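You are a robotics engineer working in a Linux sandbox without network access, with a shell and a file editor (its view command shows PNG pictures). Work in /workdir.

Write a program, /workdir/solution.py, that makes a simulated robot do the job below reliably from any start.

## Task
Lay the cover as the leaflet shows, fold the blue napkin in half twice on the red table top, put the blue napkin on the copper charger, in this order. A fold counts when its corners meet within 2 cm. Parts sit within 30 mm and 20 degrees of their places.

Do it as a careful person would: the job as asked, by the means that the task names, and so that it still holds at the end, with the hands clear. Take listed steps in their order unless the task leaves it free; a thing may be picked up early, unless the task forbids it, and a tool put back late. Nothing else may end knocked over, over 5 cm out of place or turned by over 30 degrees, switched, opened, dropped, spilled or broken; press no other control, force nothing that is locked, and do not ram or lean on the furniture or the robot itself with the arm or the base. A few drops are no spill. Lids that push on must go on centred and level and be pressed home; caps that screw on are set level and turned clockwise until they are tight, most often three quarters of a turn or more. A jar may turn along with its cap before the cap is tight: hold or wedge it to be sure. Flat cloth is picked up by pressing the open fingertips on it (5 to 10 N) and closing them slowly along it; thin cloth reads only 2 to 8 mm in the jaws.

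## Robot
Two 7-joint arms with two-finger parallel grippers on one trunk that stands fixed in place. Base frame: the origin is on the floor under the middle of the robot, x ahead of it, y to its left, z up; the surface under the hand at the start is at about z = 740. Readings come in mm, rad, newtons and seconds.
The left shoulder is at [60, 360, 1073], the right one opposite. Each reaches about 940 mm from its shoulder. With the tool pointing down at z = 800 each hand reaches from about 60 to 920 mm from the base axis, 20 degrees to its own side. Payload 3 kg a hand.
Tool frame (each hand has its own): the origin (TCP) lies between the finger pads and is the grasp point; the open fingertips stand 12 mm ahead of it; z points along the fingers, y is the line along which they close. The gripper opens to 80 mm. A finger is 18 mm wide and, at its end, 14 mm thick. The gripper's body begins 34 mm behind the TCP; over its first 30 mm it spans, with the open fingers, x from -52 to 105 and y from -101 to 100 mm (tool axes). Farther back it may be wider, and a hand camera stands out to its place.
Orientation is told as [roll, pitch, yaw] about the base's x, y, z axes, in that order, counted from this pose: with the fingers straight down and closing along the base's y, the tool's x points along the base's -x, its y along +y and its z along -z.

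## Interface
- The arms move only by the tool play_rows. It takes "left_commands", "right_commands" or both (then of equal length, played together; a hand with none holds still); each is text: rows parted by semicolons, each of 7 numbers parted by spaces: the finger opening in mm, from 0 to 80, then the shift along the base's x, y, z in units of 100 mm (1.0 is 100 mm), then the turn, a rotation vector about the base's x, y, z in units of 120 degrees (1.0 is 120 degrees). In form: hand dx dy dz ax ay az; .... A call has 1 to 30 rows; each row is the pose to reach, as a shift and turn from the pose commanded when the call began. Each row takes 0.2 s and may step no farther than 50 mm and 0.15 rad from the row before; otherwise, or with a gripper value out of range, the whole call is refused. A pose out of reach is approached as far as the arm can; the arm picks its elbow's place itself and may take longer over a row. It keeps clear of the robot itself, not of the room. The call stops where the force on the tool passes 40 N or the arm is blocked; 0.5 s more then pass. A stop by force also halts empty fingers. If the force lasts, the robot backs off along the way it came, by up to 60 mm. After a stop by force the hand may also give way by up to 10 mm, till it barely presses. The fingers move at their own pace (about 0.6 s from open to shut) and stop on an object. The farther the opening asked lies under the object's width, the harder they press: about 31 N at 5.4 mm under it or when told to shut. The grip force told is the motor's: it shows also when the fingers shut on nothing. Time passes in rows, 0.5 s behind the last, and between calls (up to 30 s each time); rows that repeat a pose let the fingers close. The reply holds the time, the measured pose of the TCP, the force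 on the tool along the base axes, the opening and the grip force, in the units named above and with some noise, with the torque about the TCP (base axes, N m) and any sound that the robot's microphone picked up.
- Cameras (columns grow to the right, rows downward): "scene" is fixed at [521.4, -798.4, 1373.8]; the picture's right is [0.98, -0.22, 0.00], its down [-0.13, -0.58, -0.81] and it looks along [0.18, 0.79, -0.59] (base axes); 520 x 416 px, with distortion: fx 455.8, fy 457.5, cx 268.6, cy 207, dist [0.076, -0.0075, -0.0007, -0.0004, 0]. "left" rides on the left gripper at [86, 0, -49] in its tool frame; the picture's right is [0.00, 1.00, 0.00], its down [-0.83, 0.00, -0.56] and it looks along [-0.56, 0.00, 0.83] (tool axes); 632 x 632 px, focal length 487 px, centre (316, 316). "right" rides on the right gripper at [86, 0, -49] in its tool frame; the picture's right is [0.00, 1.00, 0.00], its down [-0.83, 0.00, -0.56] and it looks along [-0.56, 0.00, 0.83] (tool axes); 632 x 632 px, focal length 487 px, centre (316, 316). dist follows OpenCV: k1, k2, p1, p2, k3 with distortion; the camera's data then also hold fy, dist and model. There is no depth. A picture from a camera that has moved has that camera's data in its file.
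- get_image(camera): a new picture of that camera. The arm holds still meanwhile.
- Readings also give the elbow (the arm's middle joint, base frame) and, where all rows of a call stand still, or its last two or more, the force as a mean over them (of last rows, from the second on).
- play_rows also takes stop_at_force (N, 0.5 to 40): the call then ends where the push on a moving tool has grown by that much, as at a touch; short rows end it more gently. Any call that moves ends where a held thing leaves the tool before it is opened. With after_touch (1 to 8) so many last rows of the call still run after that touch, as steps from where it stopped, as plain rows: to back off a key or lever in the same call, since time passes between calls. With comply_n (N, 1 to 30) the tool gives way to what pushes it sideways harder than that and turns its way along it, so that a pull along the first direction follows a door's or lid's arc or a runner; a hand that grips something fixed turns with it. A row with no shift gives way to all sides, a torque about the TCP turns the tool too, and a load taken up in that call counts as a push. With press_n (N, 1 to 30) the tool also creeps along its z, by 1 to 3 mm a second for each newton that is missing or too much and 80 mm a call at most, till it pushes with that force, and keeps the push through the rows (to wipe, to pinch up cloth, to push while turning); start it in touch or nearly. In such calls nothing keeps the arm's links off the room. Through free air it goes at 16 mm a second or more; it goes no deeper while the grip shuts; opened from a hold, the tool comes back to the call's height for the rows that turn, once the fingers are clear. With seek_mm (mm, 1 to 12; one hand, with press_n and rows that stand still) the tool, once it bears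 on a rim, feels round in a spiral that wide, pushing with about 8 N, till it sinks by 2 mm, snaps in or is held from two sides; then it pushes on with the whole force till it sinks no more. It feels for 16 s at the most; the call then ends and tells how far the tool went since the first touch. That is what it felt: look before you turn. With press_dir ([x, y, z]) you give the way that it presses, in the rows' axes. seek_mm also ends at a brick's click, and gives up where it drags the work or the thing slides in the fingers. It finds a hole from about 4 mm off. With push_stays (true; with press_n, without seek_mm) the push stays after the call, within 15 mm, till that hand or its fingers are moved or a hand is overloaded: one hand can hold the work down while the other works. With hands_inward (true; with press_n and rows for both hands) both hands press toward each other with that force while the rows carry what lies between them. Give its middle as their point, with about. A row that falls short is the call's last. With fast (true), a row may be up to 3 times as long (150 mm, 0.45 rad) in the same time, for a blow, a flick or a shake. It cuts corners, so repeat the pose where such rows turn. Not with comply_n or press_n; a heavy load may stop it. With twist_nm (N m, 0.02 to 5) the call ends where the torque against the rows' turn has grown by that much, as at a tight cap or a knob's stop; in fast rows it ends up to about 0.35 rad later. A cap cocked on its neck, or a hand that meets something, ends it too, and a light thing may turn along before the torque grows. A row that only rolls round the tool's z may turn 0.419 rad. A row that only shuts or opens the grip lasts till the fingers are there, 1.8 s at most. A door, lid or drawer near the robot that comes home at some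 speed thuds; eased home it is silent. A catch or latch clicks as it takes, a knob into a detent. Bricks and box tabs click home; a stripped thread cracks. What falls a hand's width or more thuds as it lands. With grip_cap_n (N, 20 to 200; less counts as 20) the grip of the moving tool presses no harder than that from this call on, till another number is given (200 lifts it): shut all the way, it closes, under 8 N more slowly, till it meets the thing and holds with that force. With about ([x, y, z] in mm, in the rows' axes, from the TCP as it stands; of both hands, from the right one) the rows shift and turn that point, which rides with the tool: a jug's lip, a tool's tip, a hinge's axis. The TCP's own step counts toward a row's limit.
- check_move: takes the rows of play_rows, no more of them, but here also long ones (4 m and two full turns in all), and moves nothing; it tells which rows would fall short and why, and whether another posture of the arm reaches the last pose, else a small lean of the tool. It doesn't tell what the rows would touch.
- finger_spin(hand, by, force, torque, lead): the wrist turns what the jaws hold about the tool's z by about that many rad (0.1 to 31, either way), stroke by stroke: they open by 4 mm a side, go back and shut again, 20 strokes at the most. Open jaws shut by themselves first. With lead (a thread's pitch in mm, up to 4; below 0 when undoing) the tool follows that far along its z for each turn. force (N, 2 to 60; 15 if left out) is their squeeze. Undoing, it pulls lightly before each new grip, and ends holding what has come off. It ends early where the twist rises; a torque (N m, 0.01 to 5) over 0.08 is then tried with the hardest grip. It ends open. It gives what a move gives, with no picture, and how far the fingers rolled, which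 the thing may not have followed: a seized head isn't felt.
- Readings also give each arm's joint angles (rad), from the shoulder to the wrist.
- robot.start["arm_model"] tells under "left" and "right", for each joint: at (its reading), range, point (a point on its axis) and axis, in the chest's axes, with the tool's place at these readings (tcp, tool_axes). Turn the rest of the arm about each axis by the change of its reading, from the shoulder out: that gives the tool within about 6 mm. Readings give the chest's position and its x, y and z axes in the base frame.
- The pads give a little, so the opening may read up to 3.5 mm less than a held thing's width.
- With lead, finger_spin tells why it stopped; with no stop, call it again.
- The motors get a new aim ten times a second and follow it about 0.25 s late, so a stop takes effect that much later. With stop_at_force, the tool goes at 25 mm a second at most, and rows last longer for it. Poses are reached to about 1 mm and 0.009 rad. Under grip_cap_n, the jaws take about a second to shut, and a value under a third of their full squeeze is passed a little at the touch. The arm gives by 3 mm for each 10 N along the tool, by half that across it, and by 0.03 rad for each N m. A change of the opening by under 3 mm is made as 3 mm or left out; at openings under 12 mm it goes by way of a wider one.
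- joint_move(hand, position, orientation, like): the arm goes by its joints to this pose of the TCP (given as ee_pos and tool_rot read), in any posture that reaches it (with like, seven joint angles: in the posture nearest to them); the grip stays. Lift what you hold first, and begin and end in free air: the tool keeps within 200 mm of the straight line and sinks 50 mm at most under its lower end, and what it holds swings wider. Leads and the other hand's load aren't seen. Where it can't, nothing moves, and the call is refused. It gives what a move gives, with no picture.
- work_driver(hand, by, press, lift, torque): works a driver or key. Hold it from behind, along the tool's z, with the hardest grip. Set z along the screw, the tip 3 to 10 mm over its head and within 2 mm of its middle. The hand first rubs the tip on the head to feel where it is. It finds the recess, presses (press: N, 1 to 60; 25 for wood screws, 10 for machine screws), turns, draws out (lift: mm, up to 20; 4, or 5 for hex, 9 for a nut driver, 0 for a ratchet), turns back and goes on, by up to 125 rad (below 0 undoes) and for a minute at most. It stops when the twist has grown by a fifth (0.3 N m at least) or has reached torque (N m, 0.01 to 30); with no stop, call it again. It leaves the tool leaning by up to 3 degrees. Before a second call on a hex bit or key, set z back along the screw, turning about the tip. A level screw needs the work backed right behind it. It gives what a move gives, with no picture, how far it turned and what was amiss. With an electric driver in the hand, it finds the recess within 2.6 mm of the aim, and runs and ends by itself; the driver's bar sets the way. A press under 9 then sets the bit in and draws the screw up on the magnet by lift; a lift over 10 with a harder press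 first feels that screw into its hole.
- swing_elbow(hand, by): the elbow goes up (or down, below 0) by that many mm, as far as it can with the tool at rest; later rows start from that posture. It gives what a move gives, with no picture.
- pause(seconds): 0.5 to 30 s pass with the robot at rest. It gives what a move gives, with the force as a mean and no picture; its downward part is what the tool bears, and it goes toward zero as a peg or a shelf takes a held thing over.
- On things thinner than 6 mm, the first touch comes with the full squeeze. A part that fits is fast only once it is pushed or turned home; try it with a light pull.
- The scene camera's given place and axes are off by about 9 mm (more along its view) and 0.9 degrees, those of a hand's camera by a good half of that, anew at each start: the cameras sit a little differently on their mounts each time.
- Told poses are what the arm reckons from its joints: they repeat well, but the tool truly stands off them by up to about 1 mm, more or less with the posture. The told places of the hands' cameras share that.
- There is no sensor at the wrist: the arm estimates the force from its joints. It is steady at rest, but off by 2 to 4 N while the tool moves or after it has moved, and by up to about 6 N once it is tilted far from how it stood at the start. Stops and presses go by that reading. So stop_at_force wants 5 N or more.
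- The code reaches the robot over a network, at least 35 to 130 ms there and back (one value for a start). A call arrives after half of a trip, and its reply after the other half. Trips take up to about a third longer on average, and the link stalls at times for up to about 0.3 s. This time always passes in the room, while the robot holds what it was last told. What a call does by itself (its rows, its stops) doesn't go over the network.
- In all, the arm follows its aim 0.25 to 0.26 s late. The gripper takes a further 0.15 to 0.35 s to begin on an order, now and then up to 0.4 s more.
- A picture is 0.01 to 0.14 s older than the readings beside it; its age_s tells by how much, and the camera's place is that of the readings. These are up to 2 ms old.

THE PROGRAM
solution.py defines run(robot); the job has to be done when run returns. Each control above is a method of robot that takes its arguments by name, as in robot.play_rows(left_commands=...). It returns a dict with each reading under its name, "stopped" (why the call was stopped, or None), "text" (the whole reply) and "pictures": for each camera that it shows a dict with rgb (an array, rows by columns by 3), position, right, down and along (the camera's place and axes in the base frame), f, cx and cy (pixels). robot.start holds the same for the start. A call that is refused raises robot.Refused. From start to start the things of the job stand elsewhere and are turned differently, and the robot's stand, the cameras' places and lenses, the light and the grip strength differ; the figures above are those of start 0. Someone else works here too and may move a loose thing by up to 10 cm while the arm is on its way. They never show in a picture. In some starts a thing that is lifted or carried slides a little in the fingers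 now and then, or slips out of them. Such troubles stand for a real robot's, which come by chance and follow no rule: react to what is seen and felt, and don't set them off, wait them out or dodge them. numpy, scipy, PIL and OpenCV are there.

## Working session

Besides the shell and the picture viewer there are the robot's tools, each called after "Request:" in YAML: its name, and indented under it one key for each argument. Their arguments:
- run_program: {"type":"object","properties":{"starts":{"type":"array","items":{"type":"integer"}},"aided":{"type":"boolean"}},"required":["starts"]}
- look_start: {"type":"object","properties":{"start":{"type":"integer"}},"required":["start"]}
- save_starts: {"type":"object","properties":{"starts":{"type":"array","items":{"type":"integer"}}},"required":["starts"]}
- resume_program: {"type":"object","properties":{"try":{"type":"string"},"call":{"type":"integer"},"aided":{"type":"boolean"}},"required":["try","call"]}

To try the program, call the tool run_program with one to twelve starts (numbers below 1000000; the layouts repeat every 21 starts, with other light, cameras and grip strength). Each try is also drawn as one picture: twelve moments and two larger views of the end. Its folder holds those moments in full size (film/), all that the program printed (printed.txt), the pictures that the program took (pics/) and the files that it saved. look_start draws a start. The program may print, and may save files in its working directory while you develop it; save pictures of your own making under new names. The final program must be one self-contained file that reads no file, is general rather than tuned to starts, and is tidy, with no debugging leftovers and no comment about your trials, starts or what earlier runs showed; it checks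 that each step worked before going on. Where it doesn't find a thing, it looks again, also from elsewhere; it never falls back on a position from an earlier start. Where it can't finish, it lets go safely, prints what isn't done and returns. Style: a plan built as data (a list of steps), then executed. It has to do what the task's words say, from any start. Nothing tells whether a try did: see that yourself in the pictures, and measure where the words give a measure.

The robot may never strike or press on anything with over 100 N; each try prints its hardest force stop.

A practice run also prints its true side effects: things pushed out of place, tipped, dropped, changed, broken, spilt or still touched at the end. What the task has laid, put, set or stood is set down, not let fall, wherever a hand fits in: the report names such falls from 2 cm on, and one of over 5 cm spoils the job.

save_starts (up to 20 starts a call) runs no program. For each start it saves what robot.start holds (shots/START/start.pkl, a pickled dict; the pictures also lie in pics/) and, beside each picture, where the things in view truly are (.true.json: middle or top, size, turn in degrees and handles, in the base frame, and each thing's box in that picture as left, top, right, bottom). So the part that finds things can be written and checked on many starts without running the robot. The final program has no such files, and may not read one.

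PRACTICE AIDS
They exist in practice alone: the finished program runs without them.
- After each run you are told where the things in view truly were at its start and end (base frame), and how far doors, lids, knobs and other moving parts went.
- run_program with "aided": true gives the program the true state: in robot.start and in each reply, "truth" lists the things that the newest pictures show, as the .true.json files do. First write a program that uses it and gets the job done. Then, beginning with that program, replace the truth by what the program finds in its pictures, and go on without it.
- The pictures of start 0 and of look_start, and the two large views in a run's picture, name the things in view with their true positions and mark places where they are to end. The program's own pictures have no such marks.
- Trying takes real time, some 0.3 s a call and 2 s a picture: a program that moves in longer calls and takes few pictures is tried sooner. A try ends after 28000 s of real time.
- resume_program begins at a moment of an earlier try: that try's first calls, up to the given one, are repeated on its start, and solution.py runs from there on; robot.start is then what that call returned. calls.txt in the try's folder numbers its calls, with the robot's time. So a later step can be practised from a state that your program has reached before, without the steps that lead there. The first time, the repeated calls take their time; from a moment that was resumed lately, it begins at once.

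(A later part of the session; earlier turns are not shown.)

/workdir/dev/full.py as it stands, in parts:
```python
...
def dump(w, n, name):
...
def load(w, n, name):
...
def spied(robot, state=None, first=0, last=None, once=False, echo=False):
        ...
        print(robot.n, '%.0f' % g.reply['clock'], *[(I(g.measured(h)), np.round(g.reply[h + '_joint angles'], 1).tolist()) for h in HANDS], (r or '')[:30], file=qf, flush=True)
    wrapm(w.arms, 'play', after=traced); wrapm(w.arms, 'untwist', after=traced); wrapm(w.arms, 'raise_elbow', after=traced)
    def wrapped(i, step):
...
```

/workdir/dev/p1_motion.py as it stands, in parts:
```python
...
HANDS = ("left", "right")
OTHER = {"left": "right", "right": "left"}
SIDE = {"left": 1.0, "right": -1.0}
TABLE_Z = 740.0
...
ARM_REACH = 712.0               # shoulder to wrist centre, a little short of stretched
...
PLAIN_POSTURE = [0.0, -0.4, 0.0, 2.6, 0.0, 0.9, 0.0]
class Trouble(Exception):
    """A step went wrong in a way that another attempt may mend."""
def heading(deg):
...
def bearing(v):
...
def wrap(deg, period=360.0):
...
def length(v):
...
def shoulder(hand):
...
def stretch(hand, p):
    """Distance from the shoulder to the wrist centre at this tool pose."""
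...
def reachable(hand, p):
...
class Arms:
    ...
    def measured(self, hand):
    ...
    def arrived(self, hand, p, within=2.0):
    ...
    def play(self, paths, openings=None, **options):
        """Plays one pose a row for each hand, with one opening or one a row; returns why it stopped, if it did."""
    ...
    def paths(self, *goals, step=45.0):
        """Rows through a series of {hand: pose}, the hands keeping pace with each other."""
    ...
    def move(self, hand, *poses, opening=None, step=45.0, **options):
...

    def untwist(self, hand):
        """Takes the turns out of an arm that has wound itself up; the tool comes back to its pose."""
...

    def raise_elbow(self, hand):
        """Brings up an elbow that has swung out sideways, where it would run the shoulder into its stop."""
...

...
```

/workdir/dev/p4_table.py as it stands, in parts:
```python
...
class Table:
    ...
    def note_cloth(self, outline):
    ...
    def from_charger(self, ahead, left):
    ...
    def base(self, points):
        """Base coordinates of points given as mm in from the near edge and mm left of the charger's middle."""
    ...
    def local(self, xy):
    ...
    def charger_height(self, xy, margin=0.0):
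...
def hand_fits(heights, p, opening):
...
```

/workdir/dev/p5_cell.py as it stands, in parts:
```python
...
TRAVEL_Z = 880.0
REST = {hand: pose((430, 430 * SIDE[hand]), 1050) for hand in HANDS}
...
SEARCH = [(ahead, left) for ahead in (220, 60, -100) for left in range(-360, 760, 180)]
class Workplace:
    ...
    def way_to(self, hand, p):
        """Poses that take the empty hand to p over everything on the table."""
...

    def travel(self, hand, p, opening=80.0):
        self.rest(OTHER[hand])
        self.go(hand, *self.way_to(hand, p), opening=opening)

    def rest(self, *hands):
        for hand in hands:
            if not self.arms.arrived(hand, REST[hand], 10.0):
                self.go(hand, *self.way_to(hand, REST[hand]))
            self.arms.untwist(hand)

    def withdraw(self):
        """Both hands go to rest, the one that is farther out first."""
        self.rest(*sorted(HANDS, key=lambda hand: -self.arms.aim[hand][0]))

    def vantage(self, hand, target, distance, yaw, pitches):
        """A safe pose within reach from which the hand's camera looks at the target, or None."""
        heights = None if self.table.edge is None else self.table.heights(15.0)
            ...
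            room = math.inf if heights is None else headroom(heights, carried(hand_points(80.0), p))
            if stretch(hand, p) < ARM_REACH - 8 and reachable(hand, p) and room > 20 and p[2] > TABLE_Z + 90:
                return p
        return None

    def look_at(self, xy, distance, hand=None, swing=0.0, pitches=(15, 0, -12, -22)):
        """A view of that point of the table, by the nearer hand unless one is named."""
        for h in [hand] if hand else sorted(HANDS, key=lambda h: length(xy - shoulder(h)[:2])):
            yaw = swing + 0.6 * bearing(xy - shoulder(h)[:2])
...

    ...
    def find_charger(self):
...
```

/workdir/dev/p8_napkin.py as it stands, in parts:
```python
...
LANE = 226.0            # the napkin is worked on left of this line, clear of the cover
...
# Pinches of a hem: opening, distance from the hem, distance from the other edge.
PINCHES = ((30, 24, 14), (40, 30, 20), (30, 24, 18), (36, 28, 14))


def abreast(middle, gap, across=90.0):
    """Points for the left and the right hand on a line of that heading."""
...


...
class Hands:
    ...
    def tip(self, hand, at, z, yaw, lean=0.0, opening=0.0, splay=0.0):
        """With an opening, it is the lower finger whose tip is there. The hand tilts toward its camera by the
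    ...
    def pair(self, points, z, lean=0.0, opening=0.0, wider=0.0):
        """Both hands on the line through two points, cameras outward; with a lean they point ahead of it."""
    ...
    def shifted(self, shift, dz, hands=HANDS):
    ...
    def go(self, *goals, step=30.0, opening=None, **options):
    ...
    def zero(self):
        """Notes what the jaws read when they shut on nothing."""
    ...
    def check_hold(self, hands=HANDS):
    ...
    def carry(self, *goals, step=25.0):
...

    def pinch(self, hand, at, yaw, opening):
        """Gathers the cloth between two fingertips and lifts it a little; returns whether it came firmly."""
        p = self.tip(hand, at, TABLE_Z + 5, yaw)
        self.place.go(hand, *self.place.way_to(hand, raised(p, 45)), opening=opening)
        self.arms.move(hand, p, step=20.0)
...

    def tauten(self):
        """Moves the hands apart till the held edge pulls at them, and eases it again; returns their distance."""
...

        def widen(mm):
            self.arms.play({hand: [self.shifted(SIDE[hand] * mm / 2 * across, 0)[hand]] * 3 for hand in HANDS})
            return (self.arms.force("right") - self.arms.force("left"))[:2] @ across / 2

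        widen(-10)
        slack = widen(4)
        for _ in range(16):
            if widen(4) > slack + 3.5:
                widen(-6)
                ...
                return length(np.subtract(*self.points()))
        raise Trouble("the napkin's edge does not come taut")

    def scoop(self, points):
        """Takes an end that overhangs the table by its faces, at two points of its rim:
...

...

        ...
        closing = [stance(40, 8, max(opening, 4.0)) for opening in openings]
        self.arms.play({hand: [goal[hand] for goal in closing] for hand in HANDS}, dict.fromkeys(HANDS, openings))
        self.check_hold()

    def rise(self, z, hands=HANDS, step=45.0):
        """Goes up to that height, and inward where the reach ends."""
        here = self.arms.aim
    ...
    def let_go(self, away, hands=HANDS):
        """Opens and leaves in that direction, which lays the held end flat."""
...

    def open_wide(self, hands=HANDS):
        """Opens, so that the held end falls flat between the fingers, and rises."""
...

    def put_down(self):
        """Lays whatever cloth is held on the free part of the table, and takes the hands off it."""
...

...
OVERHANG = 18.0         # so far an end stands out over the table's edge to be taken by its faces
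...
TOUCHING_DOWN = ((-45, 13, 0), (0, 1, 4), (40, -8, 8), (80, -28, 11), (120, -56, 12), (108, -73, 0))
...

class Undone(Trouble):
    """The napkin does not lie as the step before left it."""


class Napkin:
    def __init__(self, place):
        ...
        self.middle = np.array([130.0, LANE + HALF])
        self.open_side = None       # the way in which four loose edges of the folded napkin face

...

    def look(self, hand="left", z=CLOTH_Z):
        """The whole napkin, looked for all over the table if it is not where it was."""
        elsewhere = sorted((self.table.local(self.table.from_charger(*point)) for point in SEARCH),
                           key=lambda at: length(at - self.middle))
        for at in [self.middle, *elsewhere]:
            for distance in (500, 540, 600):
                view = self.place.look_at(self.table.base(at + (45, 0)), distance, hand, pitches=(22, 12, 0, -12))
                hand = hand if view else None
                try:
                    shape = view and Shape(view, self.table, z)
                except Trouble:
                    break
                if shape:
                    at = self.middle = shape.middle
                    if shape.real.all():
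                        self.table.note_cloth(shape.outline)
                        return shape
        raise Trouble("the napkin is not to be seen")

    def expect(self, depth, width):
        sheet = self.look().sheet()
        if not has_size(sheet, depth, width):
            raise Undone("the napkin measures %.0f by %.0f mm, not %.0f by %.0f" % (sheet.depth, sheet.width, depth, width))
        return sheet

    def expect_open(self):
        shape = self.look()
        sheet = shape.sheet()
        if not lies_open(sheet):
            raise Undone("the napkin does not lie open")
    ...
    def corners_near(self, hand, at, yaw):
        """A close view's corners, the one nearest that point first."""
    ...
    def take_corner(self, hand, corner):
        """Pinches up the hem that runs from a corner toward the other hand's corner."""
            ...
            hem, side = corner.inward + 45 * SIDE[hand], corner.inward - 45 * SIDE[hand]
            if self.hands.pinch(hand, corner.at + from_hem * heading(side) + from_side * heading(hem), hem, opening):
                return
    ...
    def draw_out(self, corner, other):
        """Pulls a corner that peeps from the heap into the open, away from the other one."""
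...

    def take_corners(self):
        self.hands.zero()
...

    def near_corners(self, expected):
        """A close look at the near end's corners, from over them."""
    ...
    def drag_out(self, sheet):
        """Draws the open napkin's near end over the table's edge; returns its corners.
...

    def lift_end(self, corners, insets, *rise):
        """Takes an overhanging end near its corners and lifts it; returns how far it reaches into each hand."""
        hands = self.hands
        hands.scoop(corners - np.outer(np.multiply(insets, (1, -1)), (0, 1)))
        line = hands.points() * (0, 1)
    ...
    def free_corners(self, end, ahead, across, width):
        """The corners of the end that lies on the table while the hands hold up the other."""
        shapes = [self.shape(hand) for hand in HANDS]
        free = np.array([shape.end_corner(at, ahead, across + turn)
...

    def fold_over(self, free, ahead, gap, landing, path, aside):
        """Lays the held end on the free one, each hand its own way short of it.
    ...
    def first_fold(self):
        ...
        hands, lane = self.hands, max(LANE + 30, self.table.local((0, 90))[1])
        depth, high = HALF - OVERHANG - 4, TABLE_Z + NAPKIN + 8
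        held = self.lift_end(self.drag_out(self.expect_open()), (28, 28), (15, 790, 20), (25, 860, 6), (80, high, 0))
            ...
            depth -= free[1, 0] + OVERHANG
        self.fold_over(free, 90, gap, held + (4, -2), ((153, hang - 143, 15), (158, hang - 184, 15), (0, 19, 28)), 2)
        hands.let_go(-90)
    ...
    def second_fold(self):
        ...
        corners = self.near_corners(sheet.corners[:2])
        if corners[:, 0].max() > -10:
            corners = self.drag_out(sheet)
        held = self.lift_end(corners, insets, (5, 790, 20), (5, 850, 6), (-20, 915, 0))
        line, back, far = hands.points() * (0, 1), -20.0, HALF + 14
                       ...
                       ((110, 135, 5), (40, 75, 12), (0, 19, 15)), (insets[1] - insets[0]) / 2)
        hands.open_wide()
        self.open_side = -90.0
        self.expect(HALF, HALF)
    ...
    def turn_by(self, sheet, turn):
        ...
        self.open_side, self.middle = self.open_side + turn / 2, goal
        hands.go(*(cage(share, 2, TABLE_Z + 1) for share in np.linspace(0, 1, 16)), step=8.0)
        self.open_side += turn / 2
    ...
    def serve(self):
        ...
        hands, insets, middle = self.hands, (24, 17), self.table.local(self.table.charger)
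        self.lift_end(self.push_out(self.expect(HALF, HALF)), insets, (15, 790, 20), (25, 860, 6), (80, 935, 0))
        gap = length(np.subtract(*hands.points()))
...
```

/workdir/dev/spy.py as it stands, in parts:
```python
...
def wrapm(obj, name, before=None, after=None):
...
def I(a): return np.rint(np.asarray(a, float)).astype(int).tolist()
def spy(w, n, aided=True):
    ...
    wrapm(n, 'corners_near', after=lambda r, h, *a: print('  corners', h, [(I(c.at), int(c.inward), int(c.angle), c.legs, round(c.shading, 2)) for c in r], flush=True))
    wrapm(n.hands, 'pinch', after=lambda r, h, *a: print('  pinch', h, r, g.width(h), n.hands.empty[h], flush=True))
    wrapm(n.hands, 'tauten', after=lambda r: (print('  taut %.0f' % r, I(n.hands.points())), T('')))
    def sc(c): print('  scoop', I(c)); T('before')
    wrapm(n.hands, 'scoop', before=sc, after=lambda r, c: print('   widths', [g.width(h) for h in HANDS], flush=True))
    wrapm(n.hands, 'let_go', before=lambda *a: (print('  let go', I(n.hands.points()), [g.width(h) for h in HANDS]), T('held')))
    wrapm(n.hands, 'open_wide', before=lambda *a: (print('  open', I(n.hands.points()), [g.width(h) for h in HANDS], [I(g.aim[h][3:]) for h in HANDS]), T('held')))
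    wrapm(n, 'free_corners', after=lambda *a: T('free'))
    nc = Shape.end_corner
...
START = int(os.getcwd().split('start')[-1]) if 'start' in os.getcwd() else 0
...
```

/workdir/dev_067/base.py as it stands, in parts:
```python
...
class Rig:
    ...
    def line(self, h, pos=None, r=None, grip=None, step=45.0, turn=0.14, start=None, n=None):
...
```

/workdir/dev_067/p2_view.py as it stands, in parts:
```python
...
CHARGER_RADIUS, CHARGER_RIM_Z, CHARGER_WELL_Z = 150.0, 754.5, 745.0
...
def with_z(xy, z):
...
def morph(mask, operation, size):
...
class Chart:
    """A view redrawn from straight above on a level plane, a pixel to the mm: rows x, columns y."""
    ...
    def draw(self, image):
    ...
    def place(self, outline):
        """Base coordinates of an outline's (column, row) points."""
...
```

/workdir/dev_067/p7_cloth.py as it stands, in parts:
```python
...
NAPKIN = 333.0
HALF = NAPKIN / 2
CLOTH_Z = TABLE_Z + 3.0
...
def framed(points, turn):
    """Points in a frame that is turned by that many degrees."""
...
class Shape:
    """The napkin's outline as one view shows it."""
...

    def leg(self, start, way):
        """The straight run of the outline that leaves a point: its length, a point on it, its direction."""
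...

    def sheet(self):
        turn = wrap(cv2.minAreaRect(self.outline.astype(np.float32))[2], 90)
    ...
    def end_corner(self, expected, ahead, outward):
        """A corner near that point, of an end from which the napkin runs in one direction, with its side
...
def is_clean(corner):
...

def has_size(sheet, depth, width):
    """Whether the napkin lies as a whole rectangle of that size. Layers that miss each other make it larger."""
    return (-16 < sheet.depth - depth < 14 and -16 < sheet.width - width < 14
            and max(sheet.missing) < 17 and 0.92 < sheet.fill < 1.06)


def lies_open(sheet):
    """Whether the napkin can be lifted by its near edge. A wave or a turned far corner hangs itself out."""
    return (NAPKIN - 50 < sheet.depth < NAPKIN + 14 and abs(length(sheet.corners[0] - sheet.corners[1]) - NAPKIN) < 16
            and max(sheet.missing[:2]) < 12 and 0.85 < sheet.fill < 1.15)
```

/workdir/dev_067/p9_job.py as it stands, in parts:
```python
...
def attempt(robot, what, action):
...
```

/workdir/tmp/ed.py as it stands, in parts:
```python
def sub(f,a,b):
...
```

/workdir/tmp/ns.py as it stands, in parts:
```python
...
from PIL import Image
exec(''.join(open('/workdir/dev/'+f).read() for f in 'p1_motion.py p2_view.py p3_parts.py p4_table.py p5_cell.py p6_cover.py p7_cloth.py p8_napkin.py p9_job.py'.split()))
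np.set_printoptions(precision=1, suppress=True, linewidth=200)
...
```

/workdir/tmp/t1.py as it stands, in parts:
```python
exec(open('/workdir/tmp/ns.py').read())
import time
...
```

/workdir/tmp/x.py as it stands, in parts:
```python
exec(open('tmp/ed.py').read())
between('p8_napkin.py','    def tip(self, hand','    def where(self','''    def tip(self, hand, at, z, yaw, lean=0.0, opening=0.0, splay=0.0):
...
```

```bash
cd /workdir; cat > tmp/t2.py <<'E'
exec(open('/workdir/tmp/ns.py').read())
import re
data=[]
for f in sorted(sum((glob.glob('/workdir/runs/%s_*/log.txt'%r) for r in sys.argv[1:]),[])):
    run=f.split('/')[-2]; L=open(f).read().split('\n'); looks=[]
    for a,b in zip(L,L[1:]):
        m=re.match(r'\s+look \d+ .* size (\d+) (\d+)',a); n=re.match(r'\s+T \d+ +(\[\[.*\]\]) open',b)
        if m and n and abs(int(m[1])-166)<20 and abs(int(m[2])-166)<20 and 'fill 0.9' in a+'' or m and n and abs(int(m[1])-166)<20 and abs(int(m[2])-166)<20 and 'fill 1.0' in a:
            c=np.array(eval(n[1])); D=np.linalg.norm(c[:,None]-c,axis=2).max()
            if D<80: looks.append((int(m[1]),int(m[2]),D))
    if not looks: continue
    t,mo=state(run); pics=sorted(glob.glob('/workdir/runs/%s/pics/*_[lr]*.png'%run))[-45:]; k=0
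    for p in pics:
        v=pic(run,p.split('/')[-1][:-4],mo)
        if v.at[2]<1130 or k>=len(looks): continue
        try:
            on=find_charger(v) and p.endswith('right.png')
            sh=Shape(v,t,751.0 if on else CLOTH_Z); s=sh.sheet()
        except Trouble: continue
        if abs(s.depth-looks[k][0])<1.1 and abs(s.width-looks[k][1])<1.1 and sh.real.all():
            data.append((run,p.split('/')[-1][:-4],looks[k][2],751.0 if on else CLOTH_Z)); k+=1
pickle.dump(data,open('/workdir/tmp/quarter.pkl','wb')); print(len(data))
E
python3 tmp/t2.py 06[0-9] 07[0-9] 080; cat > tmp/t3.py <<'E'
exec(open('/workdir/tmp/ns.py').read())
data=pickle.load(open('/workdir/tmp/quarter.pkl','rb')); ims=[]; seen=set()
for run,name,D,z in sorted(data,key=lambda d:d[2]):
    if (run,round(D/4),z) in seen: continue
    seen.add((run,round(D/4),z))
    t,mo=state(run); v=pic(run,name,mo); sh=Shape(v,t,z); c=t.base(sh.middle)
    ch=Chart(v,z,c-100,c+100); L=np.log(ch.draw(v.light)+4)
    g=ndimage.gaussian_gradient_magnitude(L,1.0)
    im=np.clip(g[:200,:200]*255/0.04,0,255).astype(np.uint8)[::-1,::-1].copy()
    cv2.putText(im,'%d %s'%(D,run[4:].replace('start','')),(2,12),0,0.4,255,1); ims.append(im)
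ims=ims[-24:]
while len(ims)%6: ims.append(ims[0]*0)
Image.fromarray(np.vstack([np.hstack(ims[i:i+6]) for i in range(0,len(ims),6)])).save('/workdir/tmp/a.png')
E
python3 tmp/t3.py
```

```text
90
```

View /workdir/tmp/a.png

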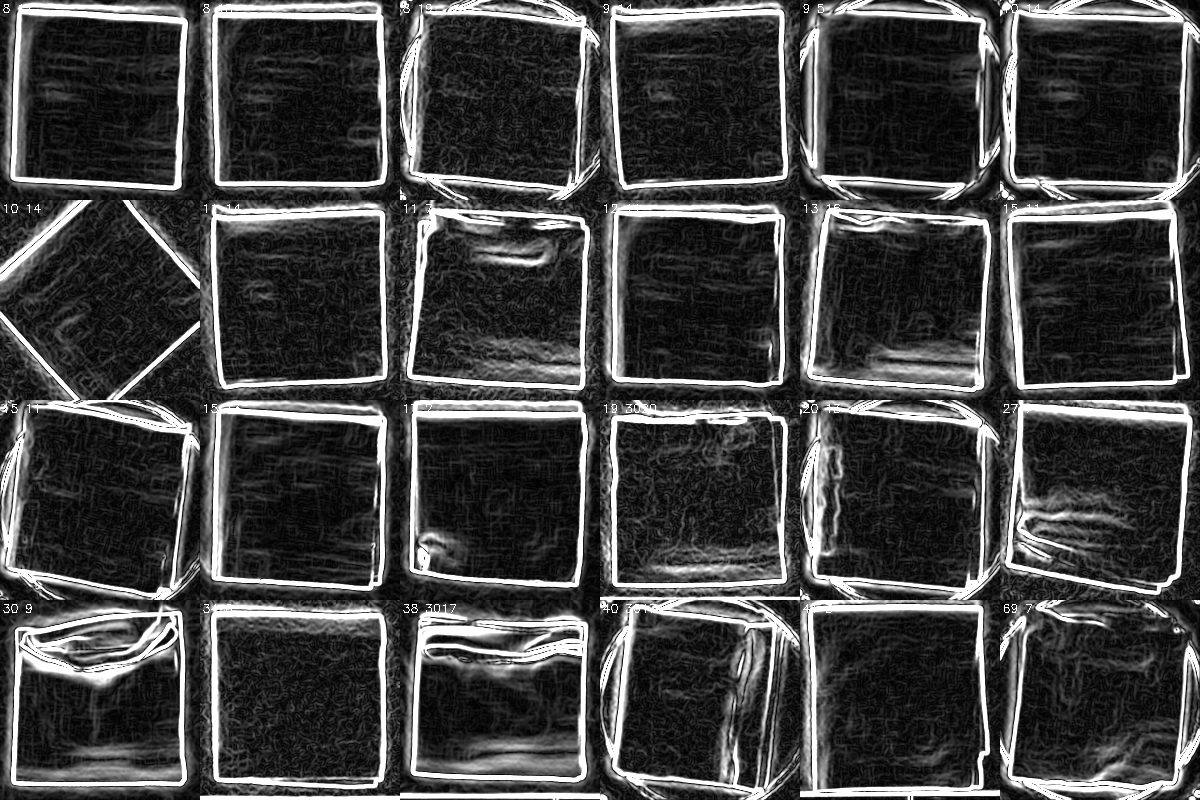

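```bash
cd /workdir; cp -r dev dev_080; cat > tmp/t3.py <<'E'
exec(open('/workdir/tmp/ns.py').read())
data=pickle.load(open('/workdir/tmp/quarter.pkl','rb')); out=[]
for run,name,D,z in sorted(data,key=lambda d:d[2]):
    t,mo=state(run); v=pic(run,name,mo); sh=Shape(v,t,z)
    g=ndimage.gaussian_gradient_magnitude(np.log(sh.chart.draw(v.light)+4),1.2)
    inner=morph(sh.mask,cv2.MORPH_ERODE,37); s=sh.sheet()
    out.append('%d:%d/%d(%dx%d)'%(D,(g[inner]>0.025).sum(),(g[inner]>0.04).sum(),s.depth,s.width))
print(' '.join(out))
E
python3 tmp/t3.py
```

```text
5:0/0(167x164) 5:0/0(167x164) 6:0/0(166x167) 6:0/0(164x166) 6:0/0(164x166) 7:0/0(167x165) 7:0/0(167x165) 7:0/0(168x166) 7:0/0(168x166) 7:0/0(166x166) 7:0/0(165x166) 7:0/0(166x167) 7:0/0(166x167) 7:0/0(167x167) 8:0/0(166x167) 8:0/0(168x165) 8:0/0(167x164) 8:0/0(167x164) 8:0/0(167x164) 8:0/0(168x165) 8:0/0(168x164) 8:0/0(168x165) 8:0/0(167x165) 8:0/0(169x165) 9:0/0(166x167) 9:0/0(166x166) 9:0/0(166x166) 9:0/0(167x167) 9:0/0(167x167) 9:0/0(165x165) 10:0/0(166x169) 10:0/0(167x168) 10:1/0(168x167) 10:0/0(168x167) 11:0/0(167x167) 11:0/0(167x167) 11:0/0(167x168) 11:467/64(168x169) 11:486/59(168x169) 12:5/0(168x167) 12:0/0(168x168) 12:0/0(166x165) 12:0/0(166x165) 13:0/0(165x166) 13:0/0(165x166) 13:0/0(165x166) 13:108/0(166x167) 13:108/11(167x167) 15:0/0(167x165) 15:0/0(167x165) 15:0/0(170x164) 15:0/0(168x165) 15:0/0(168x165) 16:0/0(165x166) 16:0/0(164x167) 16:0/0(164x166) 16:9/0(166x168) 16:27/0(166x168) 16:0/0(166x168) 17:95/0(166x168) 17:93/11(166x168) 19:7/0(167x169) 19:10/0(167x168) 20:112/0(168x166) 27:541/150(169x168) 27:465/160(170x168) 30:2214/1295(161x166) 30:2236/1341(161x166) 34:0/0(168x167) 34:0/0(168x168) 38:1365/743(153x167) 38:1383/755(153x167) 38:1610/677(167x152) 38:1652/747(167x152) 39:1365/665(153x166) 40:573/79(165x152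) 41:0/0(182x170) 41:0/0(182x170) 41:0/0(181x170) 41:0/0(182x170) 41:0/0(182x170) 41:0/0(182x170) 41:0/0(182x170) 41:0/0(182x170) 41:0/0(182x170) 41:0/0(181x170) 41:0/0(181x170) 41:0/0(182x170) 41:0/0(181x170) 69:26/0(171x165)
```

```bash
cd /workdir; python3 - <<'E'
exec(open('tmp/ed.py').read())
# arms
between('p1_motion.py','    def untwist(self, hand):','    def raise_elbow','''    def wound_up(self, hand):
        return np.abs(self.reply[hand + "_joint angles"][:5:2]).max() > 0.6

    def swing_to(self, hand, p):
        """Goes to a pose by the joints, into a plain posture."""
        with contextlib.suppress(self.robot.Refused):
            self.reply = self.robot.joint_move(hand=hand, position=p[:3].tolist(), like=PLAIN_POSTURE,
                                               orientation=np.radians(wrap(p[3:])).tolist())
            self.aim[hand] = self.measured(hand)

''')
between('p5_cell.py','    def travel(self','    def withdraw','''    def travel(self, hand, p, opening=80.0):
        """Takes the empty hand to p, by way of its rest if the arm finds no other."""
        self.rest(OTHER[hand])
        if self.arms.move(hand, *self.way_to(hand, p), opening=opening):
            self.rest(hand)
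            self.go(hand, *self.way_to(hand, p), opening=opening)

    def rest(self, *hands):
        for hand in hands:
            stuck = not self.arms.arrived(hand, REST[hand], 10.0) and self.arms.move(hand, *self.way_to(hand, REST[hand]))
            if (stuck or self.arms.wound_up(hand)) and self.arms.aim[hand][2] > TRAVEL_Z - 5:
                self.arms.swing_to(hand, REST[hand])
            if not self.arms.arrived(hand, REST[hand], 10.0):
                raise Trouble("the %s hand did not get to its rest" % hand)

''')
sub('p5_cell.py','''            if stretch(hand, p) < ARM_REACH - 8 and reachable(hand, p) and room > 20 and p[2] > TABLE_Z + 90:
''','''            apart = SIDE[hand] * p[1] > -130 or length(p[:2] - REST[OTHER[hand]][:2]) > 330
            if stretch(hand, p) < ARM_REACH - 8 and reachable(hand, p) and apart and room > 20 and p[2] > TABLE_Z + 90:
''')
sub('p5_cell.py','''        """A view of that point of the table, by the nearer hand unless one is named."""
        for h in [hand] if hand else sorted(HANDS, key=lambda h: length(xy - shoulder(h)[:2])):''','''        """A view of that point of the table, if possible by the hand named, or else by the nearer one."""
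        for h in sorted(HANDS, key=lambda h: (h != hand, length(xy - shoulder(h)[:2]))):''')
sub('full.py',"wrapm(w.arms, 'untwist', after=traced)","wrapm(w.arms, 'swing_to', after=traced)")
# seeing
sub('p7_cloth.py','''    def leg(self, start, way):''','''    def nearest(self, point):
        return int(np.linalg.norm(self.outline - point, axis=1).argmin())

    def inward(self, point):
        """The heading into the napkin from that point of its outline."""
        around = self.outline.take(self.nearest(point) + np.array([-20, 20]), axis=0, mode="wrap")
        return bearing(around[1] - around[0]) - 90

    def is_smooth(self):
        """Whether no edge or sharp wrinkle shows well inside the outline."""
        slope = ndimage.gaussian_gradient_magnitude(np.log(self.chart.draw(self.chart.view.light) + 4), 1.2)
        return (slope[morph(self.mask, cv2.MORPH_ERODE, 37)] > 0.025).sum() < 300

    def leg(self, start, way):''')
sub('p7_cloth.py','''    def sheet(self):''','''    def hems(self):
        """Long straight runs of the outline that leave a corner: the corner, their other end, and the heading
        from them into the napkin."""
        for corner, way in itertools.product(self.corners(), (1, -1)):
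            run = np.roll(self.outline, -self.nearest(corner.at), axis=0)[::way][:400] - corner.at
            straight = [k for k in range(200, len(run), 3) if np.abs(framed(run[:k], bearing(run[k]))[:, 1]).max() < 8]
            if straight and length(run[straight[-1]]) < NAPKIN + 15:
                end = run[straight[-1] - 6]
                yield corner, corner.at + end, bearing(end) - 90 * way

    def sheet(self):''')
between('p7_cloth.py','def has_size',None,'''def has_size(sheet, depth, width):
    """Whether the napkin lies as a whole rectangle of that size. Layers that miss each other make it larger."""
    return (abs(sheet.depth / depth - 1) < 0.05 and abs(sheet.width / width - 1) < 0.05
            and max(sheet.missing) < 17 and 0.92 < sheet.fill < 1.06)


def lies_open(sheet):
    """Whether the napkin can be lifted by its near edge. A wave or a turned far corner hangs itself out."""
    return (NAPKIN - 50 < sheet.depth < NAPKIN + 14 and abs(length(sheet.corners[0] - sheet.corners[1]) - NAPKIN) < 16
            and max(sheet.missing[:2]) < 12 and 0.85 < sheet.fill < 1.15 and abs(sheet.turn) < 12)
''')
# hands
f='p8_napkin.py'
sub(f,'''PINCHES = ((30, 24, 14), (40, 30, 20), (30, 24, 18), (36, 28, 14))
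''','''PINCHES = ((30, 24, 14), (40, 30, 20), (30, 24, 18), (36, 28, 14))
Hold = namedtuple("Hold", "at yaw")
''')
sub(f,'''    def pinch(self, hand, at, yaw, opening):
        """Gathers the cloth between two fingertips and lifts it a little; returns whether it came firmly."""
        p = self.tip(hand, at, TABLE_Z + 5, yaw)
''','''    def on_cloth(self, hand, hold):
        return self.tip(hand, hold.at, TABLE_Z + 5 + self.table.charger_height(self.table.base(hold.at)), hold.yaw)

    def first_hold(self, hand, holds, swings=(0, -20, 20, -40, 40, -60, 60)):
        """The first of these holds that the hand can take, turned as little as may be; or None."""
        heights = self.table.heights(8.0, cloth_height=0.0)
        for hold, swing in itertools.product(holds, swings):
            hold = Hold(hold.at, hold.yaw + swing)
            p = self.on_cloth(hand, hold)
            if hold.at[0] > 26 and reachable(hand, p) and hand_fits(heights, p, 40.0):
                return hold
        return None

    def take(self, hand, hold):
        if not (hold and any(self.pinch(hand, hold, opening) for opening in (32, 44))):
            raise Trouble("the %s hand did not get hold of the napkin" % hand)

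    def pinch(self, hand, hold, opening):
        """Gathers the cloth between two fingertips and lifts it a little; returns whether it came firmly."""
        p = self.on_cloth(hand, hold)
''')
between(f,'''        for _ in range(16):
            if widen(4)''','''        raise Trouble("the napkin's edge does not come taut")''','''        while length(np.subtract(*self.points())) < 1.42 * NAPKIN:
            if widen(4) > slack + 3.5:
                widen(-6)
                return length(np.subtract(*self.points()))
''')
sub(f,'''[hand]] * 3 for hand in HANDS})
''','''[hand]] * 3 for hand in HANDS})
            self.check_hold()
''')
sub(f,'''    def scoop(self, points):''','''    def scoop(self, points, thickest):''')
sub(f,'''dict.fromkeys(HANDS, openings))
        self.check_hold()
''','''dict.fromkeys(HANDS, openings))
        self.check_hold()
        if any(self.holds(hand, thickest) for hand in HANDS):
            raise Undone("the napkin's end is bent over in the fingers")
''')
between(f,'    def open_wide','    def put_down','''    def open_wide(self, away):
        """Opens, so that the held end falls flat in that direction, makes room for it, and rises."""
        self.go(self.shifted((0, 0), 0), opening=20.0)
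        self.go(self.shifted((0, 0), 4), opening=64.0)
        self.arms.play(self.arms.paths(self.shifted(12 * heading(away), 2), step=6.0))
        self.rise(TRAVEL_Z, step=12.0)

''')
sub(f,'''class Undone(Trouble):
    """The napkin does not lie as the step before left it."""


''','')
sub(f,'''def abreast(middle''','''class Undone(Trouble):
    """The napkin does not lie as the step before left it."""


def abreast(middle''')
sub(f,'''        self.open_side = None ''','''        self.area, self.stalls = 0.0, 0     # of its outline, and how often in a row spreading has not enlarged it
        self.open_side = None ''')
between(f,'''    def look(self''','''    def expect_open''','''    def look(self, hand="left", z=CLOTH_Z):
        """The whole napkin, looked for all over the table if it is not where it was."""
        elsewhere = sorted((self.table.local(self.table.from_charger(*point)) for point in SEARCH),
                           key=lambda at: length(at - self.middle))
        for at in [self.middle, *elsewhere]:
            for distance in (500, 540, 600):
                view = self.place.look_at(self.table.base(at + (45, 0)), distance, hand, pitches=(22, 12, 0, -12))
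                try:
                    shape = view and Shape(view, self.table, z)
                except Trouble:
                    break
                if shape:
                    at = self.middle = shape.middle
                    if shape.real.all():
                        self.table.note_cloth(shape.outline)
                        return shape
        raise Trouble("the napkin is not to be seen")

    def expect(self, depth, width, hand="left", z=CLOTH_Z):
        shape = self.look(hand, z)
        sheet = shape.sheet()
        if not has_size(sheet, depth, width):
            raise Undone("the napkin measures %.0f by %.0f mm, not %.0f by %.0f" % (sheet.depth, sheet.width, depth, width))
        if depth == width and not shape.is_smooth():
            raise Undone("the napkin's top layers do not lie flat")
        return sheet

''')
sub(f,'''        shape = self.look()
        sheet = shape.sheet()
        if not lies_open''','''        sheet = self.look().sheet()
        if not lies_open''')
sub(f,'''            if self.hands.pinch(hand, corner.at + from_hem * heading(side) + from_side * heading(hem), hem, opening):''',
'''            hold = self.hands.first_hold(hand, [Hold(corner.at + from_hem * heading(side) + from_side * heading(hem), hem)])
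            if hold and self.hands.pinch(hand, hold, opening):''')
between(f,'    def take_corners(self):','    def near_corners','''    def take_corners(self, shape):
        """Takes a heap by two corners that show side by side; returns whether there were such."""
        corners = self.corners_near("left", shape.middle + (60, -50), 200)
        second = min(filter(is_clean, corners), key=lambda c: c.shading, default=None)
        first = second and min((c for c in corners if c is not second and 10 < wrap(c.inward - second.inward) < 135),
                               key=lambda c: length(c.at - second.at), default=None)
        if first is None:
            return False
        self.take_corner("left", first if is_clean(first) else self.draw_out(first, second))
        self.hands.carry({"left": self.hands.tip("left", second.at + (65, 215), TABLE_Z + 48, 250)})
        self.take_corner("right", second)
        return True

    def take_hem(self, shape):
        """Takes the napkin by the longest stretch of hem that lies open; returns whether there was one."""
        options = []
        for corner, end, inward in shape.hems():
            ends = [corner.at, end] if -15 < bearing(corner.at - end) <= 165 or bearing(corner.at - end) < -195 else [end, corner.at]
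            holds = []
            for hand, near, far in zip(HANDS, ends, ends[::-1]):
                along = bearing(far - near)
                holds.append(self.hands.first_hold(hand, [Hold(near + 24 * heading(inward) + way * heading(along), along)
                                                          for way in (16, 40, 70, 100)]))
            if all(holds) and length(holds[0].at - holds[1].at) > 180:
                options.append((length(holds[0].at - holds[1].at) - 0.1 * sum(ends)[0] - 300 * corner.shading, holds))
        if options:
            self.place.rest("right")
            for hand, hold in zip(HANDS, max(options, key=lambda option: option[0])[1]):
                self.hands.take(hand, hold)
        return bool(options)

    def take_ends(self, shape):
        """Takes the napkin by a corner, or else by what sticks out most, and lays it out behind that hand.
        The other hand takes a neighbouring corner if one shows, or else the side of its tail."""
        hands, tail, head = self.hands, np.array([40.0, LANE + 40]), np.array([300.0, LANE + 390])
        points = [c.at for c in sorted(shape.corners(), key=lambda c: c.shading)]
        points += sorted(shape.outline[::25], key=lambda at: -length(at - shape.middle))
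        holds = [Hold(at + 28 * heading(shape.inward(at)), shape.inward(at)) for at in points]
        self.place.rest("right")
        hands.take("left", hands.first_hold("left", holds, (0, 180, -40, 40, 140, 220)))
        behind = bearing(tail - head)
        hands.rise(1150, ["left"], step=25.0)
        hands.carry(*({"left": hands.tip("left", at, z, behind)} for at, z in ((tail, 1150), (head, TABLE_Z + 48))))
        view = self.place.vantage("right", with_z(self.table.base(tail + (70, 70)), TABLE_Z), 380, 40, (22, 12, 0))
        self.place.go("right", *self.place.way_to("right", view), opening=80.0)
        shape = self.shape("right")
        reach = np.linalg.norm(shape.outline - head, axis=1)
        points = [c.at for c in sorted(shape.corners(), key=lambda c: c.shading) if abs(length(c.at - head) - 280) < 45]
        points += sorted(shape.outline[reach > 210][::5], key=lambda at: abs(length(at - head) - reach.max() + 70))
        hands.take("right", hands.first_hold("right", [Hold(at + 22 * heading(shape.inward(at)), behind + 180) for at in points]))

    def spread(self):
        """Hangs the napkin from two points and draws it up over the table's edge, which smooths it.
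        If they were not two corners side by side, it lies flatter for the next attempt."""
        hands = self.hands
        hands.zero()
        shape = self.look()
        self.area, self.stalls = shape.area, 0 if shape.area > 1.05 * self.area else self.stalls + 1
        if self.stalls % 3 == 2 or not (self.take_hem(shape) or self.take_corners(shape)):
            self.take_ends(shape)
        gap = length(np.subtract(*hands.points()))

        def stance(depth, z, lean=0.0):
            return hands.pair(abreast((depth, LANE + max(HALF, gap / 2 + 30)), gap), z, lean)

        hands.carry(hands.shifted((0, 0), 100), stance(100, 1065))
        gap = hands.tauten() - 14
        hands.carry(stance(-40, 1065), stance(-40, 890), stance(20, 820), stance(160, 808))
        hands.carry(stance(287, 808, 28), stance(305, 779, 28), step=18.0)
        hands.let_go(0)
        self.middle = np.array([10 + HALF, LANE + HALF])
        self.expect_open()

''')
sub(f,'''            ends = [corner.at, end] if -15 < bearing(corner.at - end) <= 165 or bearing(corner.at - end) < -195 else [end, corner.at]
''','''            ends = sorted([corner.at, end], key=lambda at: -at @ heading(75))
''')
sub(f,'''    def lift_end(self, corners, insets, *rise):''','''    def lift_end(self, corners, insets, thickest, *rise):''')
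sub(f,'''(1, -1)), (0, 1)))''','''(1, -1)), (0, 1)), thickest)''')
between(f,'''        shapes = [self.shape(hand) for hand in HANDS]''','''    def fold_over''','''        shapes, free = [self.shape(hand) for hand in HANDS], []
        for order, at, outward in zip((shapes, shapes[::-1]), abreast(end, width, across), (across, across + 180)):
            for shape in order:
                with contextlib.suppress(Trouble):
                    corner = shape.end_corner(at, ahead, outward)
                    if shape.distance(corner) < 12 and shape.real[np.linalg.norm(shape.outline - corner, axis=1) < 25].all():
                        free.append(corner)
                        break
        if len(free) < 2 or abs(length(free[0] - free[1]) - width) > 22:
            raise Trouble("the napkin's free end does not lie flat")
        return np.array(free)

''')
between(f,'''        depth, high = HALF - OVERHANG - 4''','''        self.fold_over(free, 90''','''        depth, high = HALF - 13, TABLE_Z + NAPKIN + 8
        held = self.lift_end(self.drag_out(self.expect_open()), (28, 28), 2.7, (15, 790, 20), (25, 860, 6), (80, high, 0))
        gap, hang = hands.tauten(), NAPKIN - held.mean()
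        hands.carry(*(hands.pair(abreast((depth, lane + left), gap, across), high)
                      for left, across in ((80, 60), (30, 30), (-45, 0))))
        hands.carry(*(hands.pair(abreast((depth, lane + left), gap, 0), TABLE_Z + hang + up, -lean)
                      for left, up, lean in TOUCHING_DOWN), step=15.0)
        free = self.free_corners((depth, lane), 90, 0, NAPKIN)
''')
sub(f,'''self.lift_end(corners, insets, (5''','''self.lift_end(corners, insets, 3.4, (5''')
sub(f,'''        if corners[:, 0].max() > -10:''','''        if corners[:, 0].max() > -13:''')
sub(f,'''        hands.open_wide()
        self.open_side''','''        hands.open_wide(0)
        self.open_side''')
sub(f,'''insets, (15, 790, 20), (25, 860, 6), (80, 935, 0))''','''insets, 7.0, (15, 790, 20), (25, 860, 6), (80, 935, 0))''')
between(f,'''        hands.open_wide()
        self.middle = middle''',None,'''        hands.open_wide(180)
        self.middle = middle
        if length(self.expect(HALF, HALF, "right", CHARGER_WELL_Z + 6).corners.mean(axis=0) - middle) > 25:
            raise Undone("the napkin does not lie in the middle of the charger")
''')
sub(f,'''np.linspace(0, 1, 16)), step=8.0)''','''np.linspace(0, 1, 28)), step=8.0)''')
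sub('spy.py',"wrapm(n.hands, 'scoop', before=sc, after=lambda r, c:","wrapm(n.hands, 'scoop', before=sc, after=lambda r, c, t:")
sub('spy.py',"def sc(c):","def sc(c, t):")
sub('spy.py',"print('  pinch', h, r,","print('  pinch', h, r, I([*a[0].at, a[0].yaw]),")
sub('spy.py',"    wrapm(n, 'free_corners'","    for way in ('take_hem', 'take_corners', 'take_ends'): wrapm(n, way, after=lambda r, s, way=way: print('  ' + way, r, 'area %.2f' % (s.area / NAPKIN ** 2), flush=True))\n    wrapm(n, 'free_corners'")
E
./mk2.sh p9_job.py spy.py full.py e15.py; cat > tmp/t4.py <<'E'
exec(open('/workdir/tmp/ns.py').read())
# own-camera realness of the free corners in earlier folds
for run,names,end,ahead,across,width in (('080_start3001',('319_left','320_right'),(190,346),180,90,HALF),('080_start3017',('312_left','313_right'),(190,449),180,90,HALF),('080_start3020',('310_left','311_right'),(190,446),180,90,HALF),('080_start3017',('282_left','283_right'),(144.5,360),90,0,NAPKIN)):
    t,mo=state(run); shapes=[Shape(pic(run,n,mo),t) for n in names]
    for at,outward in zip(abreast(end,width,across),(across,across+180)):
        r=[]
        for s in shapes:
            try: c=s.end_corner(at,ahead,outward); r.append((c.round().tolist(),round(s.distance(c)),bool(s.real[np.linalg.norm(s.outline-c,axis=1)<25].all())))
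            except Trouble: r.append(None)
        print(run,r)
E
python3 tmp/t4.py
```

```text
2087 ../solution.py
080_start3001 [None, ([183.0, 445.0], 0, True)]
080_start3001 [None, ([184.0, 282.0], 4, True)]
080_start3017 [([180.0, 532.0], 3, False), None]
080_start3017 [([175.0, 370.0], 4, True), ([177.0, 371.0], 4, True)]
080_start3020 [([190.0, 529.0], 5, True), ([188.0, 540.0], 1, True)]
080_start3020 [([183.0, 371.0], 5, True), ([183.0, 374.0], 6, True)]
080_start3017 [([300.0, 369.0], 2, True), ([308.0, 370.0], 11, True)]
080_start3017 [([-29.0, 377.0], 9, True), ([-22.0, 379.0], 1, True)]
```

```bash
cd /workdir; python3 - <<'E'
exec(open('tmp/ed.py').read())
f='p8_napkin.py'
between(f,'''        self.fold_over(free, 180''','''        hands.open_wide(0)''','''        gap = length(line[0] - line[1])
        self.fold_over(free, 180, gap, held + 11, ((110, 135, 5), (40, 75, 12), (0, 19, 15)),
                       insets[1] + 1 + (gap - length(free[0] - free[1])) / 2)
''')
E
cat > dev/e16.py <<'E'


def run(robot):
    src, call, first, last = {3001: (80, 264, 6, 7)}[START]
    spied(robot, '/workdir/runs/%03d_start%d/s_%d.pkl' % (src, START, call), first, last, once=False, echo=False)
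E
./mk2.sh p9_job.py spy.py full.py e16.py
```

```text
2089 ../solution.py
```

Request:
resume_program:
  try: "080_start3001"
  call: 291
  aided: true

```text
start 3001: the program ran to its end; ended at 623 s after 59 calls; force stops 0; side effects: none; picture: runs/081_start3001/film.png
truly, at the start (base frame, mm): dessert fork middle [845.0, 333.0, 746.0], turned -72.0 degrees; dessert spoon middle [725.0, 281.0, 747.0], turned -84.0 degrees; blue shot glass middle [820.0, 122.0, 774.0], turned -116.0 degrees; pink favour box middle [777.0, -384.0, 761.0], turned -53.0 degrees; gold tea light middle [701.0, 106.0, 755.0], turned -86.0 degrees; blue napkin middle [588.0, 220.0, 758.0], its own corners [[619.0, 304.0, 742.0], [673.0, 174.0, 741.0], [638.0, 104.0, 741.0], [505.0, 228.0, 741.0]], 29% lying open; red table top top [810.0, 0.0, 740.0], turned -90.0 degrees; cover charger top [650.0, -170.0, 745.0], turned -90.0 degrees; copper charger middle [650.0, -170.0, 747.0], turned -90.0 degrees; leaflet middle [968.0, -25.0, 873.0], turned -90.0 degrees
truly, at the end (base frame, mm): dessert fork middle [630.0, 15.0, 746.0], turned 0.0 degrees; blue napkin middle [613.0, 327.0, 752.0], its own corners [[589.0, 278.0, 741.0], [715.0, 273.0, 741.0], [499.0, 386.0, 762.0], [732.0, 313.0, 741.0]], 23% lying open; leaflet middle [968.0, -25.0, 873.0], turned -90.0 degrees; copper charger middle [650.0, -170.0, 747.0], turned -90.0 degrees
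UNDONE ['6@594 the right hand did not get hold of the napkin', '6@606 the right hand did not get to its rest', '6@607 the right hand did not get to its rest', '6@609 the right hand did not get to its rest', '6@611 the right hand did not get to its rest', '6@612 the right hand did not get to its rest', '6@614 the right hand did not get to its rest', '6@616 the right hand did not get to its rest', '6@617 the right hand did not get to its rest', '6@619 the right hand did not get to its rest', '6@621 the right hand did not get to its rest', '6@622 the right hand did not get to its rest']
```

```bash
cd /workdir; head -24 runs/081_start3001/log.txt | cut -c1-330; awk '$1>14 && $1<40' runs/081_start3001/q.txt | sed 's/), (/ | /' | tr -d '[](),' | cut -c1-150;  python3 dev/mont.py tmp/a.png 4 330 $(ls runs/081_start3001/pics/*.png | tail -8)
```

```text
== 6 spread the napkin  call 0 T 527
  look 536 [[73, 448], [64, 277], [272, 263], [282, 426]] size 210 167 turn -4 miss [2, 3, 6, 8] fill 0.98
    T 536  [[185, 280, 1], [182, 279, 0], [270, 263, 3], [272, 269, 3]] open 0.33 top 21 sides [87, 3, 89, 6] max 90
  take_hem False area 0.31
  corners left [([266, 263], 124, 105, [22, 75], 0.12), ([274, 425], -134, 103, [30, 55], 0.31), ([51, 274], 43, 85, [55, 55], 0.07)]
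  take_corners False area 0.31
  pinch left True [252, 286, -51] 1.7 0.0
  pinch right False [210, 395, 53] 42.0 0.0
  pinch right False [210, 395, 53] 54.3 0.0
spread the napkin: the right hand did not get hold of the napkin
   STOP 598.6 fell short ['left hand out of reach, approached as far as the arm can: row 12 (row 12: the arm would meet the other arm; short by 12.0 mm and 0.017 rad)'] {'left': ([551, 241, 960, 0, -15, -99], [490, 180, 961, 0, -20, -90], [150, 332, 1386])}
   STOP 599.4 fell short ['left hand out of reach, approached as far as the arm can: row 1 (row 1: the arm would meet the other arm; short by 21.0 mm and 0.052 rad)'] {'left': ([551, 242, 960, 0, -15, -99], [540, 180, 901, 0, -20, -90], [150, 332, 1386])}
   STOP 600.2 fell short ['left hand out of reach, approached as far as the arm can: row 1 (row 1: the arm would meet the other arm; short by 23.0 mm and 0.017 rad)'] {'left': ([552, 241, 958, 0, -15, -99], [680, 180, 791, 0, -20, -90], [151, 330, 1385])}
  let go [[101, 408], [210, 395]] [1.7, 54.3]
    T 600 held [[139, 448, 4], [265, 442, 1], [109, 385, 219], [281, 473, 1]] open 0.2 top 219 sides [144, 126, 274, 291] max 291
   STOP 604.6 fell short ['right hand out of reach, approached as far as the arm can: row 1 (row 1: the arm would meet the other arm; short by 39.0 mm and 0.0 rad)'] {'left': ([581, 242, 983, 0, -15, -99], [581, 241, 983, 0, -15, -99], [161, 318, 1381]), 'right': ([658, 220, 796, 0, -16, 54], [658, 222, 880, 0, -16, 53], [312, -
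== 6 spread the napkin  call 37 T 605
   STOP 605.5 fell short ['right hand out of reach, approached as far as the arm can: row 1 (row 1: the arm would meet the other arm; short by 28.0 mm and 0.0 rad)'] {'right': ([658, 220, 796, 0, -16, 54], [430, -430, 1050, 0, 0, 0], [312, -155, 1105])}
spread the napkin: the right hand did not get to its rest
   STOP 606.3 fell short ['right hand out of reach, approached as far as the arm can: row 1 (row 1: the arm would meet the other arm; short by 42.0 mm and 0.0 rad)'] {'left': ([581, 242, 983, 0, -15, -99], [581, 242, 983, 0, -15, -99], [161, 318, 1381]), 'right': ([658, 220, 796, 0, -16, 54], [658, 220, 880, 0, -16, 54], [312, -
== 6 spread the napkin  call 39 T 606
   STOP 607.2 fell short ['right hand out of reach, approached as far as the arm can: row 1 (row 1: the arm would meet the other arm; short by 28.0 mm and 0.0 rad)'] {'right': ([658, 220, 796, 0, -16, 54], [430, -430, 1050, 0, 0, 0], [312, -155, 1105])}
spread the napkin: the right hand did not get to its rest
   STOP 608.0 fell short ['right hand out of reach, approached as far as the arm can: row 1 (row 1: the arm would meet the other arm; short by 42.0 mm and 0.0 rad)'] {'left': ([581, 242, 983, 0, -15, -99], [581, 242, 983, 0, -15, -99], [161, 318, 1381]), 'right': ([658, 220, 796, 0, -16, 54], [658, 220, 880, 0, -16, 54], [312, -
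15 567 750 446 800 0 0 -127 0.4 0.9 -0.6 1.6 0.7 0.9 -2.7 507 120 1027 0 12 40 0.5 0.5 0.4 1.4 -0.1 1.4 0.2 
17 571 750 446 801 0 0 -127 0.4 0.9 -0.6 1.6 0.7 0.9 -2.7 658 222 802 0 -16 53 0.6 1.2 0.3 0.9 -0.3 0.8 -0.1 
18 572 750 446 801 0 0 -127 0.4 0.9 -0.6 1.6 0.7 0.9 -2.7 659 221 758 0 -16 53 0.6 1.3 0.3 0.8 -0.3 0.7 -0.1 
19 573 750 446 801 0 0 -127 0.4 0.9 -0.6 1.6 0.7 0.9 -2.7 660 222 757 1 -16 53 0.6 1.4 0.3 0.8 -0.3 0.8 -0.1 
20 576 750 446 801 0 0 -127 0.4 0.9 -0.6 1.6 0.7 0.9 -2.7 659 224 757 0 -16 53 0.6 1.4 0.3 0.8 -0.3 0.7 -0.1 
21 578 750 446 801 0 0 -127 0.4 0.9 -0.6 1.6 0.7 0.9 -2.7 659 224 758 0 -16 53 0.6 1.4 0.3 0.8 -0.3 0.7 -0.1 
22 579 750 446 801 0 0 -127 0.4 0.9 -0.6 1.6 0.7 0.9 -2.7 658 220 796 0 -16 54 0.6 1.2 0.3 0.9 -0.3 0.7 -0.1 
23 581 750 446 800 0 0 -127 0.4 0.9 -0.6 1.6 0.7 0.9 -2.7 658 220 796 0 -16 53 0.6 1.2 0.3 0.9 -0.3 0.8 -0.1 
24 582 750 446 801 0 0 -127 0.4 0.9 -0.6 1.6 0.7 0.9 -2.7 660 221 757 0 -16 53 0.6 1.3 0.3 0.8 -0.3 0.7 -0.1 
25 583 750 446 801 0 0 -127 0.4 0.9 -0.6 1.6 0.7 0.9 -2.7 660 221 757 0 -16 53 0.6 1.3 0.3 0.8 -0.3 0.7 -0.1 
26 590 750 446 801 0 0 -127 0.4 0.9 -0.6 1.6 0.7 0.9 -2.7 658 221 757 0 -16 53 0.6 1.3 0.3 0.8 -0.3 0.7 -0.1 
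27 593 750 446 801 0 0 -127 0.4 0.9 -0.6 1.6 0.7 0.9 -2.7 658 221 758 0 -16 53 0.6 1.3 0.3 0.8 -0.3 0.7 -0.1 
28 594 750 446 801 0 0 -127 0.4 0.9 -0.6 1.6 0.7 0.9 -2.7 658 220 797 0 -16 54 0.6 1.2 0.3 0.9 -0.3 0.7 -0.1 
29 596 750 446 951 0 0 -127 0.5 0.7 -0.7 1.6 0.5 1.1 -2.6 658 220 796 0 -16 54 0.6 1.2 0.3 0.9 -0.3 0.7 -0.1 
30 599 551 241 960 0 -15 -99 1.0 0.1 -0.9 2.3 0.4 0.8 -1.9 658 220 796 0 -16 54 0.6 1.2 0.3 0.9 -0.3 0.7 -0.1 fell short
31 599 551 242 960 0 -15 -99 1.0 0.1 -0.9 2.3 0.4 0.8 -1.9 658 220 796 0 -16 54 0.6 1.2 0.3 0.9 -0.3 0.7 -0.1 fell short
32 600 552 241 958 0 -15 -99 1.0 0.1 -0.8 2.3 0.4 0.8 -1.9 658 220 796 0 -16 54 0.6 1.2 0.3 0.9 -0.3 0.7 -0.1 fell short
34 602 551 241 958 0 -15 -99 1.0 0.1 -0.8 2.3 0.4 0.8 -1.9 658 220 796 0 -16 54 0.6 1.2 0.3 0.9 -0.3 0.7 -0.1 
35 603 582 242 984 0 -15 -99 1.0 0.1 -0.8 2.2 0.4 0.9 -1.9 658 220 796 0 -16 54 0.6 1.2 0.3 0.9 -0.3 0.7 -0.1 
36 604 581 242 983 0 -15 -99 1.0 0.1 -0.8 2.2 0.4 0.9 -1.9 658 220 796 0 -16 54 0.6 1.2 0.3 0.9 -0.3 0.7 -0.1 
37 605 581 242 983 0 -15 -99 1.0 0.1 -0.8 2.2 0.4 0.9 -1.9 658 220 796 0 -16 54 0.6 1.2 0.3 0.9 -0.3 0.7 -0.1 fell short
38 606 581 242 983 0 -15 -99 1.0 0.1 -0.8 2.2 0.4 0.9 -1.9 658 220 796 0 -16 54 0.6 1.2 0.3 0.9 -0.3 0.7 -0.1 fell short
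39 606 581 242 983 0 -15 -99 1.0 0.1 -0.8 2.2 0.4 0.9 -1.9 658 220 796 0 -16 54 0.6 1.2 0.3 0.9 -0.3 0.7 -0.1 fell short
```

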